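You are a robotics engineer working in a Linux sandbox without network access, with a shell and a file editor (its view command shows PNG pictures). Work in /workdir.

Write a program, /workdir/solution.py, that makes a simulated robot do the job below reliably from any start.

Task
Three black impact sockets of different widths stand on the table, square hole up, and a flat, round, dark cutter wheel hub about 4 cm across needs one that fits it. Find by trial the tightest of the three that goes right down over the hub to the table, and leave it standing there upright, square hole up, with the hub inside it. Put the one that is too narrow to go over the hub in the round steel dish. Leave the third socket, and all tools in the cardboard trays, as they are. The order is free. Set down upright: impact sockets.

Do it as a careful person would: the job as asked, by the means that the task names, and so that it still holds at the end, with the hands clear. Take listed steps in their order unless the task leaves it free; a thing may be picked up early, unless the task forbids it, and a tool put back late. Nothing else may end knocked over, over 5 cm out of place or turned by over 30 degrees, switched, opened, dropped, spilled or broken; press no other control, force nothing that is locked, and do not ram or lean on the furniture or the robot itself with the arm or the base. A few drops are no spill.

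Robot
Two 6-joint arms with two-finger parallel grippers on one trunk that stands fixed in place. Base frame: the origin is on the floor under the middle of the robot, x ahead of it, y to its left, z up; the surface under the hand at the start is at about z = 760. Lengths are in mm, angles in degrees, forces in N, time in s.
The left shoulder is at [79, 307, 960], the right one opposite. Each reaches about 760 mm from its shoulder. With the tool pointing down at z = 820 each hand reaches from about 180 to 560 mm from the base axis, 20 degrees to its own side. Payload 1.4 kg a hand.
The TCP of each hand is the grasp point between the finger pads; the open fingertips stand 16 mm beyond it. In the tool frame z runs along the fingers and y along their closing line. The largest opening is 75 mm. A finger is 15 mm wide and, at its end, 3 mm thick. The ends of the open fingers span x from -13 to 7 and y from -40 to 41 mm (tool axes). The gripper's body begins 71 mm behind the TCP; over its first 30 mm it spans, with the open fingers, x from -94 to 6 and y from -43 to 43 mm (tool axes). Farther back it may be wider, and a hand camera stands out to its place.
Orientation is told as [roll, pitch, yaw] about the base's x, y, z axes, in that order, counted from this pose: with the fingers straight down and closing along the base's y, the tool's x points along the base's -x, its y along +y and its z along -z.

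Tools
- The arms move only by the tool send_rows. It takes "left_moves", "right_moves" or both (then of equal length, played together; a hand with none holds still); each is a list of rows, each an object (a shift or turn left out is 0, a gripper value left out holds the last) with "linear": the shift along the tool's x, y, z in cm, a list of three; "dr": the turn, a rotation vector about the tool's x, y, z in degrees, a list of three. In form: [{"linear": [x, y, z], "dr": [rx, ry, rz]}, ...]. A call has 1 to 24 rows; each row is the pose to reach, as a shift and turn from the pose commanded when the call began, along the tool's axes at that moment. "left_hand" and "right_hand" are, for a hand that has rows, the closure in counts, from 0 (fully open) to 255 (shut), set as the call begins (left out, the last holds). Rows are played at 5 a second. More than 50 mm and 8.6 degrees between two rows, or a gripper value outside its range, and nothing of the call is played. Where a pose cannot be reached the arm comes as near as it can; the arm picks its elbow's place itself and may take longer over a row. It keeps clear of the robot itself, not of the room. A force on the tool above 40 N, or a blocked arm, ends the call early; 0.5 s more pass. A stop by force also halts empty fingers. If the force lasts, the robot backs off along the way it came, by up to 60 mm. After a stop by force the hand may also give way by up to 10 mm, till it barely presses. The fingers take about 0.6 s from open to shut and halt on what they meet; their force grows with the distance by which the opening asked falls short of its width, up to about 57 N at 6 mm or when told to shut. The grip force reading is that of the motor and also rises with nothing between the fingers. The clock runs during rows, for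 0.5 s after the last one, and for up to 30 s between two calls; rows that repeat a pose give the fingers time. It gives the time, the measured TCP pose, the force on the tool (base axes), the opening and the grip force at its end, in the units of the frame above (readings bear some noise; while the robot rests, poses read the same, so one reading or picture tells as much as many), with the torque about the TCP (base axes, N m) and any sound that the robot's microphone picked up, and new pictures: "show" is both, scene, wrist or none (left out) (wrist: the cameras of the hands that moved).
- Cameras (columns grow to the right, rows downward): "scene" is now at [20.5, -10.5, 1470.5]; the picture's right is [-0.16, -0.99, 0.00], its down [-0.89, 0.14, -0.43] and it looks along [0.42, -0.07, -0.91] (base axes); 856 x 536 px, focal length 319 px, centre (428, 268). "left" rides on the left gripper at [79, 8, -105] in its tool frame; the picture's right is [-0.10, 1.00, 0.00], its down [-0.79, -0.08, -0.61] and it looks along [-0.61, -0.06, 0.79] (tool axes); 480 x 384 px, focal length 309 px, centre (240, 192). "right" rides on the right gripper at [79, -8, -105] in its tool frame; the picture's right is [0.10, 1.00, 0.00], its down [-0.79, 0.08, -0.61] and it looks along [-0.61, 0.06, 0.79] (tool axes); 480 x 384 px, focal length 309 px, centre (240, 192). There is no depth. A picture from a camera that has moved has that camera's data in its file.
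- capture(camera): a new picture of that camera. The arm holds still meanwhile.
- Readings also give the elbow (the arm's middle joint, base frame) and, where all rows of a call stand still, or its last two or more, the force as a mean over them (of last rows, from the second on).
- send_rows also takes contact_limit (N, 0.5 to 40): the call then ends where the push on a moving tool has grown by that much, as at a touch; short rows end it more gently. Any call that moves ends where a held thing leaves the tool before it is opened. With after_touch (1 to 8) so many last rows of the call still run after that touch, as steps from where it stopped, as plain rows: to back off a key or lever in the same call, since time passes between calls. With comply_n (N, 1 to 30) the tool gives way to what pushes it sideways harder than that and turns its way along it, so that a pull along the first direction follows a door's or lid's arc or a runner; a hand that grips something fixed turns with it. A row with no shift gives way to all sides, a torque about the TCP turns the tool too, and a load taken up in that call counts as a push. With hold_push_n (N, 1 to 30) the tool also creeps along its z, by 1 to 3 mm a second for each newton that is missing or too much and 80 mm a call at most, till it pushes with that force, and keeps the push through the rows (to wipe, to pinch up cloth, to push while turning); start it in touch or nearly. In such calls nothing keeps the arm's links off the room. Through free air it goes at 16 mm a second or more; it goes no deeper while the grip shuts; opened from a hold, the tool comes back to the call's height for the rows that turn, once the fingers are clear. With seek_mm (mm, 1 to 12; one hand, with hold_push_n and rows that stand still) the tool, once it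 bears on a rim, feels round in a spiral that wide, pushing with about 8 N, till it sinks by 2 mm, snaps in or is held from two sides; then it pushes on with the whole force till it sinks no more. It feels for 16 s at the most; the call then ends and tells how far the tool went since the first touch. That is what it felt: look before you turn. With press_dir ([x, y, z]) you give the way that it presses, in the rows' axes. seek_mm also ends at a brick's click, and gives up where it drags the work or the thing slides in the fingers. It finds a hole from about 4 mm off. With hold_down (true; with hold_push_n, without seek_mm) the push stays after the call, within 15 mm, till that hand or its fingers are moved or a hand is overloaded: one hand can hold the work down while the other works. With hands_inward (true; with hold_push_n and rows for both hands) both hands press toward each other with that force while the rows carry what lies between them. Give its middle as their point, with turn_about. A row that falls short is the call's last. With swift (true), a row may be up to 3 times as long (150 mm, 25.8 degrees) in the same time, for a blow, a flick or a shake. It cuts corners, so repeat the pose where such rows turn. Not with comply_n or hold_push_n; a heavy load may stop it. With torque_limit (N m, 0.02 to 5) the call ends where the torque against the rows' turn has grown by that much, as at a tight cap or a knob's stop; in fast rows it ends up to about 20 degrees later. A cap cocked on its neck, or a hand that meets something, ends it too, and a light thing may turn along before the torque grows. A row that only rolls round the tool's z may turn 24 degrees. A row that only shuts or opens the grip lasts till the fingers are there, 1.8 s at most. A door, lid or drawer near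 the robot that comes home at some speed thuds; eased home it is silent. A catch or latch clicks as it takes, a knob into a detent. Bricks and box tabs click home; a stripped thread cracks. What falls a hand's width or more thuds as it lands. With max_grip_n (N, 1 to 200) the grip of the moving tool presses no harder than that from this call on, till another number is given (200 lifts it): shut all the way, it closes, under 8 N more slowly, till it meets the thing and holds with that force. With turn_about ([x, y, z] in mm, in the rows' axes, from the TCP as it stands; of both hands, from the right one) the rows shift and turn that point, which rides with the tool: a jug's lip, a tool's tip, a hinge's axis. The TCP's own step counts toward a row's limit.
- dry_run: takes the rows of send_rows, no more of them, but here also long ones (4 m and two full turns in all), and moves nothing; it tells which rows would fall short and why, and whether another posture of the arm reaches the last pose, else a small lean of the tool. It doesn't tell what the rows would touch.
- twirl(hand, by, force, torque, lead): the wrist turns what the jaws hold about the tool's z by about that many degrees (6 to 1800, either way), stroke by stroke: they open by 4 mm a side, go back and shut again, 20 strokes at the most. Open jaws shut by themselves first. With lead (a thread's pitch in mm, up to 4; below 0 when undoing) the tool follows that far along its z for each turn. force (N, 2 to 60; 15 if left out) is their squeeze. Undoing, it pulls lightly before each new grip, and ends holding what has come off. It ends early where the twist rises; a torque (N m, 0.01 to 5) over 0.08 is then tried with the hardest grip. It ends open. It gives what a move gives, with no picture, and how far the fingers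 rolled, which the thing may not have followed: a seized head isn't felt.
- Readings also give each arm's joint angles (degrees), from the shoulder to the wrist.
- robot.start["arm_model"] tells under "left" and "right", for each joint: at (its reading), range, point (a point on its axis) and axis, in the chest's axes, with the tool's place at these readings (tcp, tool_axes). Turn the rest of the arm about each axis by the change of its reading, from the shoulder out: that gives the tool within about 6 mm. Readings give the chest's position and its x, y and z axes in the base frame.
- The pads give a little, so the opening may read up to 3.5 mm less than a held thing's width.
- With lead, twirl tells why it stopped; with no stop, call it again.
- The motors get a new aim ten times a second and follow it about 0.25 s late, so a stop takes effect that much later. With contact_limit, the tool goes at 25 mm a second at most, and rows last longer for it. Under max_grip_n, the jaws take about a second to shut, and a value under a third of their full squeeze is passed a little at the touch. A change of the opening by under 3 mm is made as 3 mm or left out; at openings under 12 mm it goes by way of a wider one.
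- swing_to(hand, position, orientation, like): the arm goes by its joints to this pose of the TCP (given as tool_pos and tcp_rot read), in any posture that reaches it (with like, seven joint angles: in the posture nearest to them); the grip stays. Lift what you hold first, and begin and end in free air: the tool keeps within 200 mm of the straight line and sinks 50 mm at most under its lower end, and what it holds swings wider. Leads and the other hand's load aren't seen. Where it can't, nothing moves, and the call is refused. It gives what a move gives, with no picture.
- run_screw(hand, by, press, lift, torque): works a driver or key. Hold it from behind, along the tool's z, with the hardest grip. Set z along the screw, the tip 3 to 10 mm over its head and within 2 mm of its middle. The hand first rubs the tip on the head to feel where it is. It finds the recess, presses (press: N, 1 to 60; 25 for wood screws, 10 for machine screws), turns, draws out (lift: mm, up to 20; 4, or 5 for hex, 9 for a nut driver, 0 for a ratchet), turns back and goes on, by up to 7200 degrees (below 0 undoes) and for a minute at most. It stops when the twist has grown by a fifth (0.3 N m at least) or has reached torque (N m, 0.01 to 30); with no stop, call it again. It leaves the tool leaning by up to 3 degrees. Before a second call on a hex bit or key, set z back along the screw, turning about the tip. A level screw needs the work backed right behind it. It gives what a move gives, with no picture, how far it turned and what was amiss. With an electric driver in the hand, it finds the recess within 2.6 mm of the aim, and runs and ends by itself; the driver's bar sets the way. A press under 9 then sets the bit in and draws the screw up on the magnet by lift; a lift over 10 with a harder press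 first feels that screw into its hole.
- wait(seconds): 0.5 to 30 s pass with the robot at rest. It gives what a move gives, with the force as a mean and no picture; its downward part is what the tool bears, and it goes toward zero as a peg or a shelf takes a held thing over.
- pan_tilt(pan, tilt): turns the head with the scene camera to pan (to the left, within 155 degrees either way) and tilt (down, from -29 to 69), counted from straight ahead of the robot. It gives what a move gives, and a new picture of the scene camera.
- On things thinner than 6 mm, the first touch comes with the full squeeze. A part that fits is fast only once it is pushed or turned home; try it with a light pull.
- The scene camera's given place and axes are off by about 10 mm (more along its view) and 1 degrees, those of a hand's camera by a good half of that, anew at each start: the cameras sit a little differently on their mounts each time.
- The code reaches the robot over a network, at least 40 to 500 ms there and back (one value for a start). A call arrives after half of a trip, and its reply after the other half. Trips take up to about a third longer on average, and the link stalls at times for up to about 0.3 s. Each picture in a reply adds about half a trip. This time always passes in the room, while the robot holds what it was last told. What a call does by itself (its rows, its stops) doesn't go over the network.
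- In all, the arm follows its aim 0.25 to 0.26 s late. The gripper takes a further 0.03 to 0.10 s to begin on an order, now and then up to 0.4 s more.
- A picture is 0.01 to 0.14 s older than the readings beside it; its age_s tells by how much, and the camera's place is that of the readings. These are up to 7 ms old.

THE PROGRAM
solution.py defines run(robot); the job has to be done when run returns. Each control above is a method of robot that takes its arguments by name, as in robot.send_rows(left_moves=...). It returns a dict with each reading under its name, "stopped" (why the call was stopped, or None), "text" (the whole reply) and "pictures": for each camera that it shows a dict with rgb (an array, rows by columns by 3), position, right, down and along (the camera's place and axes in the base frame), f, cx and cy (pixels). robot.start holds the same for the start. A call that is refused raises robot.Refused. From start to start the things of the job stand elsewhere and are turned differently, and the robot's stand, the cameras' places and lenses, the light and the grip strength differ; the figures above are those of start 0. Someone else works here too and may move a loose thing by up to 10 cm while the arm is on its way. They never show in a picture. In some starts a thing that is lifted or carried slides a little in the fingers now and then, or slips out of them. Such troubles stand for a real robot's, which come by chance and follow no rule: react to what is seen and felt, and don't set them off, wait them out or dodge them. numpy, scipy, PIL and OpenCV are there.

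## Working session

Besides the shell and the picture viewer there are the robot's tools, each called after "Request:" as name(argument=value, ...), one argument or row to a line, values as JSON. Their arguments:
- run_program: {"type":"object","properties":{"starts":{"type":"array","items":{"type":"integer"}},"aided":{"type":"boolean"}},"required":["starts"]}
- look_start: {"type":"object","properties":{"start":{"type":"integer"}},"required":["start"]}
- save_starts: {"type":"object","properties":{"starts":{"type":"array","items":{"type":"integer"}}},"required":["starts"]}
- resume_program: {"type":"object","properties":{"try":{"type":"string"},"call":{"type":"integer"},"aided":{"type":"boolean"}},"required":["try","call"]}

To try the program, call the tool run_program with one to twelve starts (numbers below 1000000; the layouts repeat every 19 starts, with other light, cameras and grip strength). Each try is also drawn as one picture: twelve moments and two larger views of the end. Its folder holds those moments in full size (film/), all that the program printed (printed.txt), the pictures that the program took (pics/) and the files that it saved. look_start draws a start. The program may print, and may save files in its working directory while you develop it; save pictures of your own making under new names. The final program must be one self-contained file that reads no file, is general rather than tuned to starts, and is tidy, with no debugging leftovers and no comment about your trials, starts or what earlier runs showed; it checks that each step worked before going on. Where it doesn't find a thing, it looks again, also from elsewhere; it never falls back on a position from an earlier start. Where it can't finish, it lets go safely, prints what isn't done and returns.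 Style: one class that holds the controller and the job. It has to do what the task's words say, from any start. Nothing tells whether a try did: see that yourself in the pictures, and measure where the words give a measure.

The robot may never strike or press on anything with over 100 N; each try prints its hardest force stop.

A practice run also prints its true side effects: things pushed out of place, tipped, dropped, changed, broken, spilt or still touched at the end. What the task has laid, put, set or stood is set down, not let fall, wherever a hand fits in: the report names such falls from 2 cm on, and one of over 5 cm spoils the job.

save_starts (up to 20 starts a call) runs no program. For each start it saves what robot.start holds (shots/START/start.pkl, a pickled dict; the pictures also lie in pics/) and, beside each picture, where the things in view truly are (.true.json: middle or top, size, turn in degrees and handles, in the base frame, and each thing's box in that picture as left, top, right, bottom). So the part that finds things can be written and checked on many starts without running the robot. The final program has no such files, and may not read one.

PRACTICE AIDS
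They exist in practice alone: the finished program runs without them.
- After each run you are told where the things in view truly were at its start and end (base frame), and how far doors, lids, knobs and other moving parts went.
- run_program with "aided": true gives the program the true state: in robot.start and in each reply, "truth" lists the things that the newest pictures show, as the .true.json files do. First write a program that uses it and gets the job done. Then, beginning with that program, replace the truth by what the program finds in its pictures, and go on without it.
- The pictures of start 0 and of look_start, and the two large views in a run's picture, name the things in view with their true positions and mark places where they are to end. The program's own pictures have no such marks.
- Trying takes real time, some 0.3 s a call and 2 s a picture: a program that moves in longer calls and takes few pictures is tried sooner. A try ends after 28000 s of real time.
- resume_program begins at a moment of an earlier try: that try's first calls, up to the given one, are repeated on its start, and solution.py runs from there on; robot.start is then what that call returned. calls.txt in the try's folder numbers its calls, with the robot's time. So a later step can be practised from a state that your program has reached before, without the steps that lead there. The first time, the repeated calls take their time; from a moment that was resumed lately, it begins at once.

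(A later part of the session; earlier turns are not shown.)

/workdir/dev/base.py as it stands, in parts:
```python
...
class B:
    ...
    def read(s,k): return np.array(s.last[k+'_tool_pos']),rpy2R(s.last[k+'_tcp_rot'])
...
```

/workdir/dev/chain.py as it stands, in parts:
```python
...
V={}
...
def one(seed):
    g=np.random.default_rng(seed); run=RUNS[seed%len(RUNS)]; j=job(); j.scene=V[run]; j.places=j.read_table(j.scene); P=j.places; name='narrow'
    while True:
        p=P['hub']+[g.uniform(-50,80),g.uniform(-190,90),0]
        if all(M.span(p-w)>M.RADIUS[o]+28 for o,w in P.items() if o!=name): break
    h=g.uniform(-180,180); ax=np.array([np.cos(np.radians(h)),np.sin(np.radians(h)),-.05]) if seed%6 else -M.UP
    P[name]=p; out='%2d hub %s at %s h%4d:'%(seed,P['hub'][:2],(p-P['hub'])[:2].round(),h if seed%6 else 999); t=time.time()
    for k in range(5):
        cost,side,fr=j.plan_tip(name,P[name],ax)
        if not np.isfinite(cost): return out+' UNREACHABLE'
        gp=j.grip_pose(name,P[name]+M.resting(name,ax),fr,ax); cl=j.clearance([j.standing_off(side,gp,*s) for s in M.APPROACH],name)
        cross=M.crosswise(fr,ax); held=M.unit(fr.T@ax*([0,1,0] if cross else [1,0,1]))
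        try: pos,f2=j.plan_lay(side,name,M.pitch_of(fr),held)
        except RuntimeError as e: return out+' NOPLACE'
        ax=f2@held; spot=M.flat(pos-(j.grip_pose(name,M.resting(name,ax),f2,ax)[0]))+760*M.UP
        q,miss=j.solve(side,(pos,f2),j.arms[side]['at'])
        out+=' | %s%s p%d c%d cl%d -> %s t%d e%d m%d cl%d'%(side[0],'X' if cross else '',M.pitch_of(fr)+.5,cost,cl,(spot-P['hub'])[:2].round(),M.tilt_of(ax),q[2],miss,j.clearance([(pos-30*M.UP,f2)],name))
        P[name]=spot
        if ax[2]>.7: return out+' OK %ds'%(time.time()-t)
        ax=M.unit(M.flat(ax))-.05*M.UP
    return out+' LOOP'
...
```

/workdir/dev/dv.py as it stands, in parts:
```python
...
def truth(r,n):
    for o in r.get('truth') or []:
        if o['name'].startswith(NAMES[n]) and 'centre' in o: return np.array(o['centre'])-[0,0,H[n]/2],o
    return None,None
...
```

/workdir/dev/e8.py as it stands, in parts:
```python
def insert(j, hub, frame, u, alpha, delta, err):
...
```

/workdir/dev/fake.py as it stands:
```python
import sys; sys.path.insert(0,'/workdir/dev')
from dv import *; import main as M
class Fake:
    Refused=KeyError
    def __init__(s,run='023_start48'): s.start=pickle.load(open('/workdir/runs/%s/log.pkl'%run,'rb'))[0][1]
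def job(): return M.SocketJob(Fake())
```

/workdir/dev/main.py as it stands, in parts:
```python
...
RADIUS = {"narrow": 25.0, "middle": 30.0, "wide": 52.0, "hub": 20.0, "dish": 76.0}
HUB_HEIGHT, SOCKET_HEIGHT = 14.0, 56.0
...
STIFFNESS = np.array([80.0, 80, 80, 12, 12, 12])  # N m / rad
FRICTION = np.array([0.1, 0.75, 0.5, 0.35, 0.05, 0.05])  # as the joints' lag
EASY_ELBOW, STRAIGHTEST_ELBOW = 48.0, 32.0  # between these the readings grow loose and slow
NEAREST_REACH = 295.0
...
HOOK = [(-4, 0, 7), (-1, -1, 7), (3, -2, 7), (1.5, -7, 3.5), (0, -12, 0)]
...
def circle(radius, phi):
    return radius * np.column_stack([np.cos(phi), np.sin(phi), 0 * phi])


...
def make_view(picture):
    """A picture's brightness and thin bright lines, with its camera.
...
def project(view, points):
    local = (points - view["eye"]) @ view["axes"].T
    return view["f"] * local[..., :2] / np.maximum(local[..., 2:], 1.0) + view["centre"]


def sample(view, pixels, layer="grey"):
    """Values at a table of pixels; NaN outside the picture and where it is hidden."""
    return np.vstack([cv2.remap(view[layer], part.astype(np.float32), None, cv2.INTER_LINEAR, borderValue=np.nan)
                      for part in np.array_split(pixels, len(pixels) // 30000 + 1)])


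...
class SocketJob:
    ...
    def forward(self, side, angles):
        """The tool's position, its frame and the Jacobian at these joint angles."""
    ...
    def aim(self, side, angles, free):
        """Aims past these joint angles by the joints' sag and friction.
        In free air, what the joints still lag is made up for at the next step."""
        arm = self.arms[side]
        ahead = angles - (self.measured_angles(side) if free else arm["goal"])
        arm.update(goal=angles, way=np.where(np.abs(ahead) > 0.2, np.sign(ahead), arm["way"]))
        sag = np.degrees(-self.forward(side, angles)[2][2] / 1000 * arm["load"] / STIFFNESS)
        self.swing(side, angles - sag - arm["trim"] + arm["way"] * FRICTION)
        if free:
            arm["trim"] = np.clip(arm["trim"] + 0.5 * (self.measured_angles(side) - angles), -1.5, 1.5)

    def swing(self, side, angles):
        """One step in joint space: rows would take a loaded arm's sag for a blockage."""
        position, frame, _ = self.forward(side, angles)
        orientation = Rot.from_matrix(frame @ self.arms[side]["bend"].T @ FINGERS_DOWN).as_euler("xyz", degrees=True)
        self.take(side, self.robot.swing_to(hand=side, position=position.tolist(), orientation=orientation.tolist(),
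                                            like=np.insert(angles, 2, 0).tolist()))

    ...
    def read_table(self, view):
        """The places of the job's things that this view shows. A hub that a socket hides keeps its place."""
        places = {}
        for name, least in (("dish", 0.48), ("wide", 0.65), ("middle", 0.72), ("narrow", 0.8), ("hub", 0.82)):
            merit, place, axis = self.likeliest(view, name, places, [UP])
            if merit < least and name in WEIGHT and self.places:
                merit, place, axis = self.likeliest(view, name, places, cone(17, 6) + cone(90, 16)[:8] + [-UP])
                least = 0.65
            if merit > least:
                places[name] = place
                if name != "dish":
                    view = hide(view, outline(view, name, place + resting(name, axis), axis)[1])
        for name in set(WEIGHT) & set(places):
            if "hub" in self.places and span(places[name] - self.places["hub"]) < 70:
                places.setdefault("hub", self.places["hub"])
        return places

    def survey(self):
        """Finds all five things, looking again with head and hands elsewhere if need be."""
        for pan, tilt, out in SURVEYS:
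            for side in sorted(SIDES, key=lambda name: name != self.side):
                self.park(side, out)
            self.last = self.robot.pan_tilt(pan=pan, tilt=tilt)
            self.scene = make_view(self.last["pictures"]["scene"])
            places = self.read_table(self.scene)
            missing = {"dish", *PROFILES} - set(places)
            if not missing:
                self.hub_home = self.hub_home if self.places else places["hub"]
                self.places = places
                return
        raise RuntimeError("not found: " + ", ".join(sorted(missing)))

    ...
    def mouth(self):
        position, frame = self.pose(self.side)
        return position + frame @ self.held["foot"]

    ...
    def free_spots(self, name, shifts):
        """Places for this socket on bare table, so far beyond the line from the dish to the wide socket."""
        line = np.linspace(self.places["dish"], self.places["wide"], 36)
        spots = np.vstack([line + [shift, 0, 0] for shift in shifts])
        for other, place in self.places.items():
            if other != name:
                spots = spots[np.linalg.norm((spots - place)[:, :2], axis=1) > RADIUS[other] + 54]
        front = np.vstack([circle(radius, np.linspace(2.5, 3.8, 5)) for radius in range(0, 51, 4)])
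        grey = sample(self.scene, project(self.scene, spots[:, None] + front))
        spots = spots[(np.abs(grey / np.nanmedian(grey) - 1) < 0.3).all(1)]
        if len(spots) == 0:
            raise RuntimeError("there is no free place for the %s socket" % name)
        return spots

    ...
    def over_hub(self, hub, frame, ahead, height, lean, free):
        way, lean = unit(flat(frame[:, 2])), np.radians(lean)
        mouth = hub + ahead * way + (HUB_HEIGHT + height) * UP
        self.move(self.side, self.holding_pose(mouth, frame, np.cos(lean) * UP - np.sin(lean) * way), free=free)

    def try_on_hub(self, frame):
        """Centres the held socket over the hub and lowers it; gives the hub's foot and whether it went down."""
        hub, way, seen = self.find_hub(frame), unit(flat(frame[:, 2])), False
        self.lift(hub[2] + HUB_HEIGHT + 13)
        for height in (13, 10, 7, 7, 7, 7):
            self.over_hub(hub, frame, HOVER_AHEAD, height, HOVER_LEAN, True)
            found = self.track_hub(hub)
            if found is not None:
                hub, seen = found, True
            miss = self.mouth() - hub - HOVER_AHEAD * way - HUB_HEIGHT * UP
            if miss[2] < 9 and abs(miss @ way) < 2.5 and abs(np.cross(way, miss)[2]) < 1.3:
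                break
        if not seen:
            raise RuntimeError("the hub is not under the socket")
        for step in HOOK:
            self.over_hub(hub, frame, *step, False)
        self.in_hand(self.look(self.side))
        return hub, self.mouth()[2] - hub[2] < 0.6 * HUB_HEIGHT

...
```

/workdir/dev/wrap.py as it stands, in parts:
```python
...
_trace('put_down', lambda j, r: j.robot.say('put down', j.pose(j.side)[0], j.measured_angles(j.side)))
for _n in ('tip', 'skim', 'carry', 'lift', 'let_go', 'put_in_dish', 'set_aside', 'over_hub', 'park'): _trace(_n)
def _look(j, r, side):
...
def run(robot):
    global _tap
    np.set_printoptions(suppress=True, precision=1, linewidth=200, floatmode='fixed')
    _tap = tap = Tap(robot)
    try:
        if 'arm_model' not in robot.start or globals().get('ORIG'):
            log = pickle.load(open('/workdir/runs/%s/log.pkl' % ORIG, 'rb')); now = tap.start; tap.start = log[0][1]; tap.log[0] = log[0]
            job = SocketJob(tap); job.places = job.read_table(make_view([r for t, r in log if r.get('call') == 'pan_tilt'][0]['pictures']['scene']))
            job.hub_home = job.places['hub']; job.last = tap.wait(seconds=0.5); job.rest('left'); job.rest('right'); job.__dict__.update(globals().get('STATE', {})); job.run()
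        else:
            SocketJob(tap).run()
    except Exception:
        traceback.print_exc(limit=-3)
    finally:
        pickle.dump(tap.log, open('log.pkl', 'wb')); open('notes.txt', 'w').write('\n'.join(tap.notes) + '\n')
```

```bash
cd /workdir; cat > dev/jt.py <<'EOF'
import sys; sys.path.insert(0,'/workdir/dev')
from dv import *
L=pickle.load(open(glob.glob('/workdir/runs/'+sys.argv[1])[0]+'/log.pkl','rb'))
for a in sys.argv[2:]:
    x,y=map(int,a.split('-'))
    for i in range(x,y+1):
        t,r=L[i]
        if 'aim' not in r: continue
        g=r.get('arm',{}).get('goal'); J=r['J']
        print(i,t[-24:-6].ljust(18),'meas',r['meas'][1:4],'aim-meas',(r['aim']-r['meas'])[1:4],'meas-goal',None if g is None else (r['meas']-g)[1:4],'dz',None if g is None else round(float(J[2]@np.radians(r['meas']-g)),1),'lever',r['lever'][1:4])
EOF
python dev/jt.py 042_start65 160-172 184-202; python dev/jt.py 039_start8 238-250 
```

```text
160 y_on_hub/lift/move meas [65.8 53.3  4.4] aim-meas [-2.98 -2.79 -6.71] meas-goal None dz None lever [0.66 0.42 0.18]
161 y_on_hub/lift/move meas [65.7 52.   6.3] aim-meas [-4.76 -2.62 -6.74] meas-goal [ 0.21 -0.26 -0.08] dz -0.2 lever [0.66 0.42 0.17]
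162 _hub/over_hub/move meas [64.8 55.6  1.8] aim-meas [-5.09 -1.16 -8.45] meas-goal None dz None lever [0.66 0.42 0.18]
163 _hub/over_hub/move meas [63.9 59.3 -3.6] aim-meas [-5.01 -1.55 -8.48] meas-goal None dz None lever [0.66 0.43 0.19]
164 _hub/over_hub/move meas [63.8 61.  -7.5] aim-meas [-5.15 -1.06 -9.31] meas-goal [ 0.19 -0.47  0.62] dz -0.7 lever [0.67 0.43 0.19]
167 _hub/over_hub/move meas [ 63.8  63.6 -10.9] aim-meas [-3.38 -1.6  -8.54] meas-goal [-0.16  0.32 -0.48] dz 1.1 lever [0.66 0.43 0.2 ]
168 _hub/over_hub/move meas [63.9 62.  -9.8] aim-meas [-2.59 -2.61 -8.25] meas-goal [-0.97  0.32 -0.07] dz 9.2 lever [0.67 0.43 0.2 ]
169 _hub/over_hub/move meas [65.  60.2 -9.4] aim-meas [-2.5  -3.04 -7.64] meas-goal [-1.09  0.74 -0.67] dz 9.5 lever [0.67 0.43 0.2 ]
170 _hub/over_hub/move meas [67.2 54.1 -2.3] aim-meas [-2.34 -3.35 -6.8 ] meas-goal [-1.26  1.07 -1.14] dz 10.5 lever [0.67 0.43 0.19]
171 _hub/over_hub/move meas [70.6 45.9  5.8] aim-meas [-2.35 -3.39 -6.12] meas-goal [-1.25  1.14 -1.41] dz 10.6 lever [0.67 0.43 0.18]
184 y_on_hub/lift/move meas [64.4 54.6  5.5] aim-meas [-4.79 -2.31 -6.46] meas-goal [-0.28  1.18 -0.72] dz -3.2 lever [0.65 0.42 0.17]
185 _hub/over_hub/move meas [64.  56.4  1.5] aim-meas [-5.13 -1.29 -8.1 ] meas-goal None dz None lever [0.66 0.42 0.18]
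186 _hub/over_hub/move meas [63.5 59.6 -3.4] aim-meas [-5.13 -1.68 -8.23] meas-goal None dz None lever [0.66 0.42 0.19]
187 _hub/over_hub/move meas [63.5 61.2 -7.3] aim-meas [-5.17 -1.49 -8.84] meas-goal [ 0.06 -0.15  0.35] dz -0.8 lever [0.67 0.43 0.19]
190 _hub/over_hub/move meas [63.  62.3 -7.9] aim-meas [-5.14 -1.41 -9.02] meas-goal [ 0.01 -0.15  0.36] dz -0.3 lever [0.66 0.43 0.19]
193 _hub/over_hub/move meas [63.1 63.  -9.1] aim-meas [-3.45 -1.87 -8.43] meas-goal [-0.19  0.39 -0.4 ] dz 0.6 lever [0.66 0.43 0.19]
196 _hub/over_hub/move meas [63.1 63.  -9.6] aim-meas [-2.38 -2.2  -8.4 ] meas-goal [-1.17  0.53 -0.22] dz 10.3 lever [0.66 0.43 0.2 ]
197 _hub/over_hub/move meas [64.2 61.2 -8.8] aim-meas [-2.57 -3.02 -7.8 ] meas-goal [-0.99  0.36 -0.12] dz 9.3 lever [0.67 0.43 0.2 ]
198 _hub/over_hub/move meas [65.3 59.  -8.1] aim-meas [-2.46 -3.09 -7.48] meas-goal [-1.12  0.41 -0.44] dz 11.6 lever [0.67 0.43 0.2 ]
199 _hub/over_hub/move meas [67.8 52.4 -0.3] aim-meas [-2.48 -3.12 -7.24] meas-goal [-1.11  0.46 -0.3 ] dz 10.6 lever [0.67 0.43 0.19]
200 _hub/over_hub/move meas [69.5 48.4  3.3] aim-meas [-2.39 -3.43 -6.36] meas-goal None dz None lever [0.67 0.43 0.18]
201 _hub/over_hub/move meas [71.8 42.8  8.5] aim-meas [-2.89 -2.14 -7.07] meas-goal [-0.71 -0.49 -0.05] dz 12.1 lever [0.68 0.43 0.18]
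238 _hub/over_hub/move meas [66.6 53.9  1. ] aim-meas [-4.81 -1.55 -7.84] meas-goal None dz None lever [0.67 0.42 0.18]
239 _hub/over_hub/move meas [65.8 57.2 -3.8] aim-meas [-5.03 -1.41 -8.49] meas-goal None dz None lever [0.67 0.43 0.19]
240 _hub/over_hub/move meas [65.3 59.9 -8.6] aim-meas [-5.02 -1.59 -8.75] meas-goal [ 0.27 -0.08  0.33] dz -3.6 lever [0.67 0.43 0.2 ]
243 _hub/over_hub/move meas [ 65.5  60.5 -10.4] aim-meas [-2.81 -2.01 -8.2 ] meas-goal [-0.58  0.39 -0.38] dz 5.1 lever [0.67 0.43 0.2 ]
244 _hub/over_hub/move meas [66.2 59.  -9.7] aim-meas [-2.57 -3.22 -7.45] meas-goal [-0.84  0.6  -0.43] dz 6.8 lever [0.67 0.43 0.2 ]
245 _hub/over_hub/move meas [67.4 56.6 -8.8] aim-meas [-2.5  -3.22 -7.25] meas-goal [-0.93  0.59 -0.62] dz 8.7 lever [0.68 0.44 0.2 ]
246 _hub/over_hub/move meas [70.  49.7 -0.9] aim-meas [-2.57 -3.1  -7.02] meas-goal [-0.87  0.49 -0.48] dz 8.2 lever [0.68 0.43 0.19]
247 _hub/over_hub/move meas [71.9 44.8  3.7] aim-meas [-2.57 -2.75 -7.01] meas-goal None dz None lever [0.68 0.43 0.18]
248 _hub/over_hub/move meas [73.7 40.4  7.8] aim-meas [-2.47 -2.9  -6.49] meas-goal [-0.96  0.31 -0.61] dz 11.1 lever [0.68 0.43 0.18]
```

```bash
cd /workdir; cat > dev/fric.py <<'EOF'
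import sys; sys.path.insert(0,'/workdir/dev')
from dv import *
R=[]
for n,run in enumerate(sorted(glob.glob('/workdir/runs/04*')+glob.glob('/workdir/runs/03[79]*'))):
    try: L=pickle.load(open(run+'/log.pkl','rb'))
    except Exception: continue
    prev={}
    for i,(t,r) in enumerate(L):
        if 'aim' not in r: continue
        s=r['side']; p=prev.get(s); prev[s]=r['meas']
        if p is None or 'arm' not in r or any(k in t for k in ('stand','put_down','let_go','slide')): continue
        if 'try_on_hub/over_hub' in t and truth(r,'hub')[0] is not None and r[s+'_tool_pos'][2]<815: continue
        R.append(np.r_[n,s=='left',float(r['arm']['load']),r['lever'],r['meas']-p,r['aim']-r['meas']])
R=np.array(R); load=R[:,2]; lev=R[:,3:9]; d=R[:,9:15]; e=R[:,15:21]
for j in range(6):
    print('joint',j)
    for lo,hi in ((0,.5),(.5,.58),(.58,.64),(.64,.8)):
        out=' lever %.2f-%.2f'%(lo,hi)
        for w in (0,5.5,8.4):
            m=(lev[:,1]>lo)&(lev[:,1]<=hi)&(abs(load-w)<.1)&(abs(d[:,j])>.15)&(abs(d[:,j])<2.5)
            x=e[:,j]+np.degrees(lev[:,j]*load/[80,80,80,12,12,12][j])
            a,b=x[m&(d[:,j]>0)],x[m&(d[:,j]<0)]
            out+=' | n%3d/%3d'%(len(a),len(b))+(' half %.2f mid %5.2f sd %.2f'%((np.median(a)-np.median(b))/2,(np.median(a)+np.median(b))/2,(a.std()+b.std())/2) if len(a)>3 and len(b)>3 else ' '*28)
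        print(out)
EOF
python dev/fric.py
```

```text
joint 0
 lever 0.00-0.50 | n107/201 half 0.20 mid  0.01 sd 0.11 | n 46/ 49 half 0.18 mid -0.00 sd 0.09 | n 44/ 24 half 0.14 mid  0.01 sd 0.12
 lever 0.50-0.58 | n 63/ 74 half 0.19 mid -0.00 sd 0.11 | n 40/ 35 half 0.17 mid -0.01 sd 0.09 | n 44/ 21 half 0.17 mid -0.03 sd 0.18
 lever 0.58-0.64 | n 40/ 48 half 0.22 mid -0.00 sd 0.07 | n 43/ 66 half 0.12 mid  0.02 sd 0.07 | n 34/ 13 half 0.16 mid  0.00 sd 0.08
 lever 0.64-0.80 | n 13/ 17 half 0.18 mid  0.03 sd 0.10 | n 21/ 21 half 0.16 mid  0.02 sd 0.10 | n 26/ 18 half 0.17 mid  0.02 sd 0.09
joint 1
 lever 0.00-0.50 | n 66/396 half 0.50 mid -0.09 sd 0.19 | n 81/108 half 0.85 mid  0.13 sd 0.33 | n 62/ 35 half 0.91 mid  0.21 sd 0.19
 lever 0.50-0.58 | n 17/ 12 half 0.84 mid -0.09 sd 0.19 | n 63/ 37 half 0.96 mid  0.10 sd 0.37 | n 54/ 41 half 1.02 mid  0.22 sd 0.46
 lever 0.58-0.64 | n  1/  0                             | n 21/ 92 half 1.12 mid  0.15 sd 0.22 | n 29/ 52 half 1.26 mid  0.29 sd 0.34
 lever 0.64-0.80 | n  5/  0                             | n 37/ 40 half 1.23 mid  0.12 sd 0.38 | n 39/ 35 half 1.29 mid  0.24 sd 0.28
joint 2
 lever 0.00-0.50 | n439/442 half 0.40 mid -0.07 sd 0.20 | n 82/ 53 half 0.51 mid  0.10 sd 0.26 | n 35/ 63 half 0.57 mid  0.25 sd 0.24
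 lever 0.50-0.58 | n 61/ 45 half 0.41 mid -0.05 sd 0.28 | n 17/ 50 half 0.54 mid  0.02 sd 0.28 | n 28/ 59 half 0.57 mid  0.21 sd 0.33
 lever 0.58-0.64 | n  8/  4 half 0.31 mid  0.11 sd 0.15 | n 55/ 30 half 0.45 mid  0.18 sd 0.32 | n 29/ 47 half 0.57 mid  0.26 sd 0.33
 lever 0.64-0.80 | n  2/  4                             | n 28/ 39 half 0.47 mid  0.16 sd 0.43 | n 25/ 36 half 0.52 mid  0.28 sd 0.36
joint 3
 lever 0.00-0.50 | n240/317 half 0.28 mid  0.01 sd 0.35 | n 43/ 99 half 0.53 mid -0.18 sd 0.83 | n 33/ 46 half 0.43 mid  0.23 sd 0.47
 lever 0.50-0.58 | n 69/ 34 half 0.38 mid  0.02 sd 0.60 | n 50/ 24 half 0.58 mid -0.22 sd 0.93 | n 45/ 25 half 0.38 mid  0.03 sd 0.42
 lever 0.58-0.64 | n 54/  9 half 0.47 mid  0.10 sd 0.35 | n 36/ 68 half 0.52 mid -0.24 sd 0.35 | n 26/ 33 half 0.36 mid -0.06 sd 0.44
 lever 0.64-0.80 | n 14/  2                             | n 42/ 29 half 0.45 mid -0.19 sd 0.47 | n 39/ 34 half 0.49 mid -0.22 sd 0.45
joint 4
 lever 0.00-0.50 | n637/319 half 0.19 mid -0.06 sd 0.21 | n 66/ 61 half 0.18 mid  0.06 sd 0.35 | n 33/ 41 half 0.29 mid  0.11 sd 0.24
 lever 0.50-0.58 | n 73/ 99 half 0.28 mid  0.00 sd 0.37 | n 46/ 33 half 0.10 mid  0.09 sd 0.46 | n 21/ 30 half 0.15 mid  0.07 sd 0.68
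 lever 0.58-0.64 | n 34/ 49 half 0.26 mid -0.02 sd 0.22 | n 39/ 35 half 0.16 mid -0.05 sd 0.25 | n 20/ 17 half 0.20 mid -0.23 sd 0.18
 lever 0.64-0.80 | n 12/  6 half 0.15 mid  0.09 sd 0.13 | n 25/ 23 half 0.12 mid  0.01 sd 0.19 | n 21/ 27 half 0.26 mid -0.11 sd 0.18
joint 5
 lever 0.00-0.50 | n551/152 half 0.23 mid  0.00 sd 0.15 | n 59/ 50 half 0.18 mid  0.02 sd 0.25 | n 29/ 32 half 0.23 mid -0.04 sd 0.15
 lever 0.50-0.58 | n 74/ 67 half 0.28 mid  0.03 sd 0.18 | n 39/ 26 half 0.22 mid -0.02 sd 0.33 | n 20/ 25 half 0.24 mid -0.01 sd 0.18
 lever 0.58-0.64 | n 40/ 46 half 0.30 mid  0.02 sd 0.15 | n 28/ 25 half 0.22 mid  0.03 sd 0.16 | n 22/ 17 half 0.29 mid -0.08 sd 0.21
 lever 0.64-0.80 | n  9/ 15 half 0.31 mid  0.01 sd 0.10 | n 17/ 22 half 0.17 mid  0.01 sd 0.14 | n 16/ 25 half 0.27 mid -0.09 sd 0.18
```

```bash
cd /workdir; python - <<'EOF'
s=open('/workdir/dev/main.py').read()
def rep(a,b):
    global s
    assert s.count(a)==1,a
    s=s.replace(a,b)
rep('''FRICTION = np.array([0.1, 0.75, 0.5, 0.35, 0.05, 0.05])  # as the joints' lag
''','''FRICTION = np.array([0.1, 0, 0.5, 0.35, 0.05, 0.05])  # as the joints' lag
REACH_FRICTION = np.array([0, 1.65, 0, 0, 0, 0])  # the lag that each metre of reach adds
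''')
rep('''        sag = np.degrees(-self.forward(side, angles)[2][2] / 1000 * arm["load"] / STIFFNESS)
        self.swing(side, angles - sag - arm["trim"] + arm["way"] * FRICTION)
''','''        levers = -self.forward(side, angles)[2][2] / 1000
        sag = np.degrees(levers * arm["load"] / STIFFNESS)
        self.swing(side, angles - sag - arm["trim"] + arm["way"] * (FRICTION + REACH_FRICTION * levers))
''')
rep('''        for step in HOOK:
            self.over_hub(hub, frame, *step, False)
        self.in_hand''','''        self.hook(hub, frame)
        self.in_hand''')
rep('''    def try_on_hub(self, frame):''','''    def hook(self, hub, frame):
        """Lowers the socket onto the hub and moves it on, aiming lower where the arm hangs back above the hub."""
        slack = 0.0
        for ahead, height, lean in HOOK:
            for _ in range(3):
                self.over_hub(hub, frame, ahead, height - slack, lean, False)
                gap = self.mouth()[2] - hub[2] - HUB_HEIGHT
                if gap < 2.5 or slack > 10:
                    break
                slack += gap - 0.5

    def try_on_hub(self, frame):''')
rep('''        spots = spots[(np.abs(grey / np.nanmedian(grey) - 1) < 0.3).all(1)]
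''','''        spots = spots[~(np.abs(grey / np.nanpercentile(grey, 70) - 1) > 0.3).any(1)]
''')
rep('''        """The places of the job's things that this view shows. A hub that a socket hides keeps its place."""''',
'''        """The places of the job's things that this view shows, and the view without them.
        A hub that a socket hides keeps its place."""''')
rep('''                places.setdefault("hub", self.places["hub"])
        return places
''','''                places.setdefault("hub", self.places["hub"])
        return places, view
''')
rep('''            self.scene = make_view(self.last["pictures"]["scene"])
            places = self.read_table(self.scene)
''','''            places, self.scene = self.read_table(make_view(self.last["pictures"]["scene"]))
''')
open('/workdir/dev/main.py','w').write(s)
w=open('/workdir/dev/wrap.py').read()
w=w.replace("job.places = job.read_table(","job.places, job.scene = job.read_table(").replace("'over_hub', 'park'","'over_hub', 'park'")
open('/workdir/dev/wrap.py','w').write(w)
c=open('/workdir/dev/chain.py').read()
c=c.replace("j.scene=V[run]; j.places=j.read_table(j.scene)","j.places,j.scene=j.read_table(V[run])")
open('/workdir/dev/chain.py','w').write(c)
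EOF
cat dev/barebench.py; cat > /tmp/t2.py <<'EOF'
import sys; sys.path.insert(0,'/workdir/dev')
from fake import *
L=pickle.load(open('/workdir/runs/042_start59/log.pkl','rb')); j=job()
p=L[72][1]['pictures']['scene']; j.places,j.scene=j.read_table(M.make_view(p))
line=np.linspace(j.places['dish'],j.places['wide'],36); spots=np.vstack([line+[s,0,0] for s in (-42,-20,20)])
for o,pl in j.places.items():
    if o!='narrow': spots=spots[np.linalg.norm((spots-pl)[:,:2],axis=1)>M.RADIUS[o]+54]
front=np.vstack([M.circle(r,np.linspace(2.5,3.8,5)) for r in range(0,51,4)])
g=M.sample(j.scene,M.project(j.scene,spots[:,None]+front)); print(np.nanpercentile(g,70))
for s,x in zip(spots,g): print(s,np.isnan(x).sum(),np.nanmin(x),np.nanmax(x))
print(len(j.free_spots('narrow',(-42,-20,20))))
EOF
python /tmp/t2.py
```

```text
import sys; sys.path.insert(0,'/workdir/dev')
from fake import *
j=job(); rows=[]; lens=[]
front=np.vstack([M.circle(r,np.linspace(2.5,3.8,5)) for r in range(0,51,4)])
for run in sorted(glob.glob('/workdir/runs/0[123]*'))[::2]:
    try: L=pickle.load(open(run+'/log.pkl','rb'))
    except Exception: continue
    P=[r for t,r in L if r.get('call')=='pan_tilt' and r.get('truth')]
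    if not P: continue
    r=P[0]; v=M.make_view(r['pictures']['scene'])
    try: j.places={}; j.places=j.read_table(v); sp=j.free_spots('narrow',(-64,-42,-20,20))
    except KeyError: continue
    med=np.nanmedian(M.sample(v,M.project(v,sp[:,None]+front))); row=[]
    for sh in (20,-20,-42,-64,-75,-85,-95,-110,-130,-160):
        sp=j.free_spots('narrow',(sh,)); g=M.sample(v,M.project(v,sp[:,None]+front)); ok=(np.abs(np.log(g/med))<.35).all(1)
        row.append('%2d/%2d'%(ok.sum(),len(ok)))
    print(run[-12:],truth(r,'hub')[0][:2],round(med),*row)
177.07272
[633.17 -63.06 760.  ] 0 104.31308 180.23111
[632.86 -48.29 760.  ] 21 94.490135 178.77829
[632.54 -33.51 760.  ] 34 102.43059 179.07994
[632.23 -18.74 760.  ] 37 130.37769 182.29716
[629.09 128.97 760.  ] 0 184.02153 190.97427
[627.2 217.6 760. ] 0 188.54681 195.98001
[655.17 -63.06 760.  ] 7 96.92009 170.31839
[654.86 -48.29 760.  ] 38 93.74786 157.49731
[654.54 -33.51 760.  ] 55 98.710526 136.67365
[695.17 -63.06 760.  ] 11 132.71242 171.14433
[694.86 -48.29 760.  ] 38 135.7611 175.41628
[694.54 -33.51 760.  ] 60 142.3737 164.72752
[694.23 -18.74 760.  ] 62 155.94196 163.15266
7
```

```bash
cd /workdir; python - <<'EOF'
s=open('/workdir/dev/main.py').read()
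def rep(a,b):
    global s
    assert s.count(a)==1,a
    s=s.replace(a,b)
rep('''        front = np.vstack([circle(radius, np.linspace(2.5, 3.8, 5)) for radius in range(0, 51, 4)])
        grey = sample(self.scene, project(self.scene, spots[:, None] + front))
        spots = spots[~(np.abs(grey / np.nanpercentile(grey, 70) - 1) > 0.3).any(1)]
''','''        front = spots[:, None] + np.vstack([circle(radius, np.linspace(2.5, 3.8, 5)) for radius in range(0, 51, 4)])
        grey = sample(self.scene, project(self.scene, front))
        shadow = np.linalg.norm(front - self.places[name], axis=2) < RADIUS[name] + 25
        spots = spots[~((np.abs(grey / np.nanpercentile(grey, 70) - 1) > 0.3) & ~shadow).any(1)]
''')
open('/workdir/dev/main.py','w').write(s)
EOF
python /tmp/t2.py | tail -1; cat dev/main.py dev/wrap.py > solution.py
```

```text
13
```

Request:
run_program(
  starts=[78,84,91,97,103,110,67,68,69,70],
  aided=true,
)

```text
start 78: the program ran to its end; ended at 189 s after 204 calls; force stops 0; side effects: none; picture: runs/043_start78/film.png
truly, at the start (base frame, mm): large impact socket middle [690.0, 170.0, 788.0], turned -90.0 degrees; cutter wheel hub middle [650.0, 50.0, 767.0], turned -90.0 degrees; loose impact socket middle [710.0, -50.0, 788.0], turned -90.0 degrees; dish top [660.0, -200.0, 774.0], turned -90.0 degrees; giant impact socket middle [650.0, 320.0, 802.0], turned -90.0 degrees; steel parts dish middle [660.0, -200.0, 781.0], turned -90.0 degrees
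truly, at the end (base frame, mm): large impact socket middle [656.0, 56.0, 788.0], turned -100.0 degrees; loose impact socket middle [656.0, -203.0, 802.0], turned -103.0 degrees; dish top [660.0, -200.0, 774.0], turned -90.0 degrees; giant impact socket middle [650.0, 320.0, 802.0], turned -90.0 degrees; vice screw bar middle [451.0, -710.0, 806.0], turned to 0.0 degrees (shut 0.0, open 200.0); steel flat bar middle [600.0, -520.0, 764.0], turned -90.0 degrees; vice jaw middle [526.0, -710.0, 830.0], slid to 0.0 (shut 0.0, open 80.0)
truly, parts that move: vice jaw slides from 0 (shut) to 80 (open) mm: 0 at the start, 0 to 0 on the way, 0 at the end; vice screw bar turns from 0 (shut) to 200 (open) degrees: 0 at the start, 0 to 0 on the way, 0 at the end; pliers handle turns from 0 (shut) to 32 (open) degrees: 1.2 at the start, 1.2 to 1.2 on the way, 1.2 at the end; cash box key turns from 0 (shut) to 90 (open) degrees: 0 at the start, 0 to 0 on the way, 0 at the end
Done: the narrowest socket stands in the dish, the next one over the hub.

start 84: the program ran to its end; ended at 275 s after 230 calls; force stops 0; side effects: none; picture: runs/043_start84/film.png
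truly, at the start (base frame, mm): large impact socket middle [690.0, 70.0, 788.0], turned -90.0 degrees; cutter wheel hub middle [650.0, -50.0, 767.0], turned -90.0 degrees; loose impact socket middle [710.0, -150.0, 788.0], turned -90.0 degrees; dish top [660.0, -300.0, 774.0], turned -90.0 degrees; giant impact socket middle [650.0, 220.0, 802.0], turned -90.0 degrees; steel parts dish middle [660.0, -300.0, 781.0], turned -90.0 degrees
truly, at the end (base frame, mm): large impact socket middle [663.0, -48.0, 788.0], turned -111.0 degrees; cutter wheel hub middle [663.0, -47.0, 767.0], turned -91.0 degrees; loose impact socket middle [656.0, -301.0, 802.0], turned -99.0 degrees; dish top [660.0, -300.0, 774.0], turned -90.0 degrees; giant impact socket middle [650.0, 220.0, 802.0], turned -90.0 degrees; steel flat bar middle [600.0, -620.0, 764.0], turned -90.0 degrees; steel parts dish middle [660.0, -300.0, 781.0], turned -90.0 degrees
truly, parts that move: pliers handle turns from 0 (shut) to 32 (open) degrees: 1.2 at the start, 1.2 to 1.2 on the way, 1.2 at the end; vice jaw slides from 0 (shut) to 80 (open) mm: 0 at the start, 0 to 0 on the way, 0 at the end; vice screw bar turns from 0 (shut) to 200 (open) degrees: 0 at the start, 0 to 0 on the way, 0 at the end
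Starting over: the middle socket is not where it was
Done: the narrowest socket stands in the dish, the next one over the hub.

start 91: the program ran to its end; ended at 300 s after 311 calls; force stops 0; side effects: none; picture: runs/043_start91/film.png
truly, at the start (base frame, mm): large impact socket middle [640.0, 170.0, 788.0], turned -90.0 degrees; cutter wheel hub middle [600.0, 50.0, 767.0], turned -90.0 degrees; loose impact socket middle [660.0, -50.0, 788.0], turned -90.0 degrees; dish top [610.0, -200.0, 774.0], turned -90.0 degrees; giant impact socket middle [600.0, 320.0, 802.0], turned -90.0 degrees; steel parts dish middle [610.0, -200.0, 781.0], turned -90.0 degrees
truly, at the end (base frame, mm): large impact socket middle [611.0, 55.0, 788.0], turned -102.0 degrees; loose impact socket middle [610.0, -197.0, 802.0], turned -79.0 degrees; dish top [610.0, -200.0, 774.0], turned -90.0 degrees; giant impact socket middle [600.0, 320.0, 802.0], turned -90.0 degrees; steel flat bar middle [550.0, -520.0, 764.0], turned -90.0 degrees; vice screw bar middle [401.0, -710.0, 806.0], turned to 0.0 degrees (shut 0.0, open 200.0); vice jaw middle [475.0, -710.0, 830.0], slid to 0.0 (shut 0.0, open 80.0)
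truly, parts that move: vice screw bar turns from 0 (shut) to 200 (open) degrees: 0 at the start, 0 to 0 on the way, 0 at the end; vice jaw slides from 0 (shut) to 80 (open) mm: 0 at the start, 0 to 0 on the way, 0 at the end; pliers handle turns from 0 (shut) to 32 (open) degrees: 1.2 at the start, 1.2 to 1.2 on the way, 1.2 at the end; cash box key turns from 0 (shut) to 90 (open) degrees: 0 at the start, 0 to 0 on the way, 0 at the end; oil sprayer trigger turns from 0 (shut) to 20 (open) degrees: -0 at the start, -0 to -0 on the way, -0 at the end
Starting over: the socket left the fingers
Starting over: the socket left the fingers
Starting over: the middle socket is not where it was
Done: the narrowest socket stands in the dish, the next one over the hub.

start 97: the program ran to its end; ended at 410 s after 344 calls; force stops 0; side effects: none; picture: runs/043_start97/film.png
truly, at the start (base frame, mm): large impact socket middle [690.0, 170.0, 788.0], turned -90.0 degrees; cutter wheel hub middle [650.0, 50.0, 767.0], turned -90.0 degrees; loose impact socket middle [710.0, -50.0, 788.0], turned -90.0 degrees; dish top [660.0, -200.0, 774.0], turned -90.0 degrees; giant impact socket middle [650.0, 320.0, 802.0], turned -90.0 degrees; steel parts dish middle [660.0, -200.0, 781.0], turned -90.0 degrees
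truly, at the end (base frame, mm): large impact socket middle [665.0, 43.0, 788.0], turned -101.0 degrees; loose impact socket middle [666.0, -196.0, 802.0], turned -69.0 degrees; dish top [660.0, -200.0, 774.0], turned -90.0 degrees; giant impact socket middle [650.0, 320.0, 802.0], turned -90.0 degrees; vice screw bar middle [451.0, -710.0, 806.0], turned to 0.0 degrees (shut 0.0, open 200.0); steel flat bar middle [600.0, -520.0, 764.0], turned -90.0 degrees; vice jaw middle [526.0, -710.0, 830.0], slid to 0.0 (shut 0.0, open 80.0)
truly, parts that move: vice jaw slides from 0 (shut) to 80 (open) mm: 0 at the start, 0 to 0 on the way, 0 at the end; vice screw bar turns from 0 (shut) to 200 (open) degrees: 0 at the start, 0 to 0 on the way, 0 at the end; pliers handle turns from 0 (shut) to 32 (open) degrees: 1.2 at the start, 1.2 to 1.2 on the way, 1.2 at the end; cash box key turns from 0 (shut) to 90 (open) degrees: 0 at the start, 0 to 0 on the way, 0 at the end
Done: the narrowest socket stands in the dish, the next one over the hub.

start 103: the program ran to its end; ended at 252 s after 263 calls; force stops 0; side effects: none; picture: runs/043_start103/film.png
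truly, at the start (base frame, mm): large impact socket middle [690.0, 70.0, 788.0], turned -90.0 degrees; cutter wheel hub middle [650.0, -50.0, 767.0], turned -90.0 degrees; loose impact socket middle [710.0, -150.0, 788.0], turned -90.0 degrees; dish top [660.0, -300.0, 774.0], turned -90.0 degrees; giant impact socket middle [650.0, 220.0, 802.0], turned -90.0 degrees; steel parts dish middle [660.0, -300.0, 781.0], turned -90.0 degrees
truly, at the end (base frame, mm): large impact socket middle [660.0, -46.0, 788.0], turned -104.0 degrees; cutter wheel hub middle [660.0, -46.0, 767.0], turned -90.0 degrees; loose impact socket middle [658.0, -299.0, 802.0], turned -103.0 degrees; dish top [660.0, -300.0, 774.0], turned -90.0 degrees; giant impact socket middle [650.0, 220.0, 802.0], turned -90.0 degrees; steel flat bar middle [600.0, -620.0, 764.0], turned -90.0 degrees; steel parts dish middle [660.0, -300.0, 781.0], turned -90.0 degrees; vice screw bar middle [451.0, -810.0, 806.0], turned to 0.0 degrees (shut 0.0, open 200.0)
truly, parts that move: pliers handle turns from 0 (shut) to 32 (open) degrees: 1.2 at the start, 1.2 to 1.2 on the way, 1.2 at the end; cash box key turns from 0 (shut) to 90 (open) degrees: 0 at the start, 0 to 0 on the way, 0 at the end; vice jaw slides from 0 (shut) to 80 (open) mm: 0 at the start, 0 to 0 on the way, 0 at the end; vice screw bar turns from 0 (shut) to 200 (open) degrees: 0 at the start, 0 to 0 on the way, 0 at the end
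Done: the narrowest socket stands in the dish, the next one over the hub.

start 110: the program ran to its end; ended at 277 s after 211 calls; force stops 0; side effects: none; picture: runs/043_start110/film.png
truly, at the start (base frame, mm): large impact socket middle [640.0, 170.0, 788.0], turned -90.0 degrees; cutter wheel hub middle [600.0, 50.0, 767.0], turned -90.0 degrees; loose impact socket middle [660.0, -50.0, 788.0], turned -90.0 degrees; dish top [610.0, -200.0, 774.0], turned -90.0 degrees; giant impact socket middle [600.0, 320.0, 802.0], turned -90.0 degrees; steel parts dish middle [610.0, -200.0, 781.0], turned -90.0 degrees; steel flat bar middle [550.0, -520.0, 764.0], turned -90.0 degrees; coin middle [730.0, -140.0, 761.0], turned -90.0 degrees
truly, at the end (base frame, mm): large impact socket middle [609.0, 54.0, 788.0], turned -101.0 degrees; loose impact socket middle [606.0, -198.0, 802.0], turned -124.0 degrees; dish top [610.0, -200.0, 774.0], turned -90.0 degrees; giant impact socket middle [600.0, 320.0, 802.0], turned -90.0 degrees; steel flat bar middle [550.0, -520.0, 764.0], turned -90.0 degrees; vice screw bar middle [401.0, -710.0, 806.0], turned to 0.0 degrees (shut 0.0, open 200.0); vice jaw middle [475.0, -710.0, 830.0], slid to 0.0 (shut 0.0, open 80.0)
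truly, parts that move: vice screw bar turns from 0 (shut) to 200 (open) degrees: 0 at the start, 0 to 0 on the way, 0 at the end; vice jaw slides from 0 (shut) to 80 (open) mm: 0 at the start, 0 to 0 on the way, 0 at the end; oil sprayer trigger turns from 0 (shut) to 20 (open) degrees: -0 at the start, -0 to -0 on the way, -0 at the end; pliers handle turns from 0 (shut) to 32 (open) degrees: 1.2 at the start, 1.2 to 1.2 on the way, 1.2 at the end
Starting over: the narrow socket is not where it was
Done: the narrowest socket stands in the dish, the next one over the hub.

start 67: the program ran to its end; ended at 244 s after 273 calls; force stops 0; side effects: none; picture: runs/043_start67/film.png
truly, at the start (base frame, mm): large impact socket middle [540.0, 70.0, 788.0], turned -90.0 degrees; cutter wheel hub middle [500.0, -50.0, 767.0], turned -90.0 degrees; loose impact socket middle [560.0, -150.0, 788.0], turned -90.0 degrees; giant impact socket middle [500.0, 220.0, 802.0], turned -90.0 degrees; steel parts dish middle [510.0, -300.0, 781.0], turned -90.0 degrees; coin middle [630.0, -240.0, 761.0], turned -90.0 degrees
truly, at the end (base frame, mm): large impact socket middle [509.0, -45.0, 788.0], turned -100.0 degrees; cutter wheel hub middle [509.0, -46.0, 767.0], turned -88.0 degrees; loose impact socket middle [521.0, -297.0, 802.0], turned -105.0 degrees; dish top [510.0, -300.0, 774.0], turned -90.0 degrees; giant impact socket middle [500.0, 220.0, 802.0], turned -90.0 degrees; steel parts dish middle [510.0, -300.0, 781.0], turned -90.0 degrees; steel flat bar middle [450.0, -620.0, 764.0], turned -90.0 degrees; vice jaw middle [375.0, -810.0, 830.0], slid to 0.0 (shut 0.0, open 80.0); vice screw bar middle [301.0, -810.0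, 806.0], turned to 0.0 degrees (shut 0.0, open 200.0); coin middle [630.0, -240.0, 761.0], turned -90.0 degrees
truly, parts that move: vice jaw slides from 0 (shut) to 80 (open) mm: 0 at the start, 0 to 0 on the way, 0 at the end; vice screw bar turns from 0 (shut) to 200 (open) degrees: 0 at the start, 0 to 0 on the way, 0 at the end; pliers handle turns from 0 (shut) to 32 (open) degrees: 1.2 at the start, 0.8 to 1.2 on the way, 1.2 at the end; cash box key turns from 0 (shut) to 90 (open) degrees: 0 at the start, 0 to 0 on the way, 0 at the end
Starting over: the socket left the fingers
Starting over: the middle socket is not where it was
Done: the narrowest socket stands in the dish, the next one over the hub.

start 68: the program ran to its end; ended at 193 s after 215 calls; force stops 0; side effects: none; picture: runs/043_start68/film.png
truly, at the start (base frame, mm): large impact socket middle [540.0, 70.0, 788.0], turned -90.0 degrees; cutter wheel hub middle [500.0, -50.0, 767.0], turned -90.0 degrees; loose impact socket middle [560.0, -150.0, 788.0], turned -90.0 degrees; dish top [510.0, -300.0, 774.0], turned -90.0 degrees; giant impact socket middle [500.0, 220.0, 802.0], turned -90.0 degrees; steel parts dish middle [510.0, -300.0, 781.0], turned -90.0 degrees; coin middle [630.0, -240.0, 761.0], turned -90.0 degrees; lot ticket middle [680.0, -330.0, 760.0], turned -90.0 degrees
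truly, at the end (base frame, mm): large impact socket middle [514.0, -45.0, 788.0], turned -160.0 degrees; loose impact socket middle [513.0, -299.0, 802.0], turned -108.0 degrees; dish top [510.0, -300.0, 774.0], turned -90.0 degrees; giant impact socket middle [500.0, 220.0, 802.0], turned -90.0 degrees; steel flat bar middle [450.0, -620.0, 764.0], turned -90.0 degrees; steel parts dish middle [510.0, -300.0, 781.0], turned -90.0 degrees; vice jaw middle [375.0, -810.0, 830.0], slid to 0.0 (shut 0.0, open 80.0); vice screw bar middle [301.0, -810.0, 806.0], turned to 0.0 degrees (shut 0.0, open 200.0)
truly, parts that move: vice jaw slides from 0 (shut) to 80 (open) mm: 0 at the start, 0 to 0 on the way, 0 at the end; vice screw bar turns from 0 (shut) to 200 (open) degrees: 0 at the start, 0 to 0 on the way, 0 at the end; pliers handle turns from 0 (shut) to 32 (open) degrees: 1.2 at the start, 0.8 to 1.2 on the way, 0.8 at the end; cash box key turns from 0 (shut) to 90 (open) degrees: 0 at the start, 0 to 0 on the way, 0 at the end; pliers handle turns from 0 (shut) to 32 (open) degrees: 1.2 at the start, 1.2 to 1.2 on the way, 1.2 at the end; pliers handle turns from 0 (shut) to 32 (open) degrees: 0.8 at the start, 0.8 to 0.8 on the way, 0.8 at the end
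Starting over: the middle socket is not where it was
Done: the narrowest socket stands in the dish, the next one over the hub.

start 69: the program ran to its end; ended at 255 s after 207 calls; force stops 0; side effects: none; picture: runs/043_start69/film.png
truly, at the start (base frame, mm): large impact socket middle [540.0, 120.0, 788.0], turned -90.0 degrees; cutter wheel hub middle [500.0, 0.0, 767.0], turned -90.0 degrees; loose impact socket middle [560.0, -100.0, 788.0], turned -90.0 degrees; dish top [510.0, -250.0, 774.0], turned -90.0 degrees; giant impact socket middle [500.0, 270.0, 802.0], turned -90.0 degrees; steel parts dish middle [510.0, -250.0, 781.0], turned -90.0 degrees; coin middle [630.0, -190.0, 761.0], turned -90.0 degrees; lot ticket middle [680.0, -280.0, 760.0], turned -90.0 degrees; steel flat bar middle [450.0, -570.0, 764.0], turned -90.0 degrees
truly, at the end (base frame, mm): large impact socket middle [514.0, 6.0, 788.0], turned -103.0 degrees; loose impact socket middle [505.0, -251.0, 802.0], turned -100.0 degrees; dish top [510.0, -250.0, 774.0], turned -90.0 degrees; giant impact socket middle [500.0, 270.0, 802.0], turned -90.0 degrees; steel flat bar middle [450.0, -570.0, 764.0], turned -90.0 degrees; steel parts dish middle [510.0, -250.0, 781.0], turned -90.0 degrees; vice jaw middle [375.0, -760.0, 830.0], slid to 0.0 (shut 0.0, open 80.0); oily rag middle [669.0, -533.0, 761.0], its own corners [[551.0, -413.0, 761.0], [550.0, -651.0, 761.0], [783.0, -656.0, 761.0], [790.0, -416.0, 761.0]], 100% lying open
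truly, parts that move: oil sprayer trigger turns from 0 (shut) to 20 (open) degrees: -0 at the start, -0 to -0 on the way, -0 at the end; pliers handle turns from 0 (shut) to 32 (open) degrees: 1.2 at the start, 0.8 to 1.2 on the way, 0.8 at the end; cash box key turns from 0 (shut) to 90 (open) degrees: 0 at the start, 0 to 0 on the way, 0 at the end; vice jaw slides from 0 (shut) to 80 (open) mm: 0 at the start, 0 to 0 on the way, 0 at the end
Starting over: the narrow socket is not where it was
Done: the narrowest socket stands in the dish, the next one over the hub.

start 70: the program ran to its end; ended at 221 s after 211 calls; force stops 0; side effects: none; picture: runs/043_start70/film.png
truly, at the start (base frame, mm): large impact socket middle [540.0, 220.0, 788.0], turned -90.0 degrees; cutter wheel hub middle [500.0, 100.0, 767.0], turned -90.0 degrees; loose impact socket middle [560.0, 0.0, 788.0], turned -90.0 degrees; dish top [510.0, -150.0, 774.0], turned -90.0 degrees; giant impact socket middle [500.0, 370.0, 802.0], turned -90.0 degrees; steel parts dish middle [510.0, -150.0, 781.0], turned -90.0 degrees; coin middle [630.0, -90.0, 761.0], turned -90.0 degrees
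truly, at the end (base frame, mm): large impact socket middle [512.0, 108.0, 788.0], turned -104.0 degrees; loose impact socket middle [511.0, -149.0, 802.0], turned -131.0 degrees; dish top [510.0, -150.0, 774.0], turned -90.0 degrees; giant impact socket middle [500.0, 370.0, 802.0], turned -90.0 degrees; steel flat bar middle [450.0, -470.0, 764.0], turned -90.0 degrees; vice jaw middle [376.0, -660.0, 830.0], slid to 0.0 (shut 0.0, open 80.0); vice screw bar middle [301.0, -660.0, 806.0], turned to 0.0 degrees (shut 0.0, open 200.0); oil sprayer trigger middle [623.0, -680.0, 985.0], turned to -0.0 degrees (shut 0.0, open 20.0); steel parts dish middle [510.0, -150.0, 781.0], turned -90.0 degrees; steel bench block middle [670.0, 400.0, 771.0], turned -90.0 degrees; oily rag middle [669.0, -433.0, 761.0], its own corners [[551.0, -313.0, 761.0], [550.0, -551.0, 761.0], [784.0, -556.0, 761.0], [790.0, -316.0, 761.0]], 100% lying open; oil sprayer middle [660.0, -680.0, 895.0], turned 0.0 degrees
truly, parts that move: vice jaw slides from 0 (shut) to 80 (open) mm: 0 at the start, 0 to 0 on the way, 0 at the end; vice screw bar turns from 0 (shut) to 200 (open) degrees: 0 at the start, 0 to 0 on the way, 0 at the end; oil sprayer trigger turns from 0 (shut) to 20 (open) degrees: -0 at the start, -0 to -0 on the way, -0 at the end; pliers handle turns from 0 (shut) to 32 (open) degrees: 1.2 at the start, 1.2 to 1.2 on the way, 1.2 at the end; cash box key turns from 0 (shut) to 90 (open) degrees: 0 at the start, 0 to 0 on the way, 0 at the end
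Starting over: the narrow socket is not where it was
Done: the narrowest socket stands in the dish, the next one over the hub.
```

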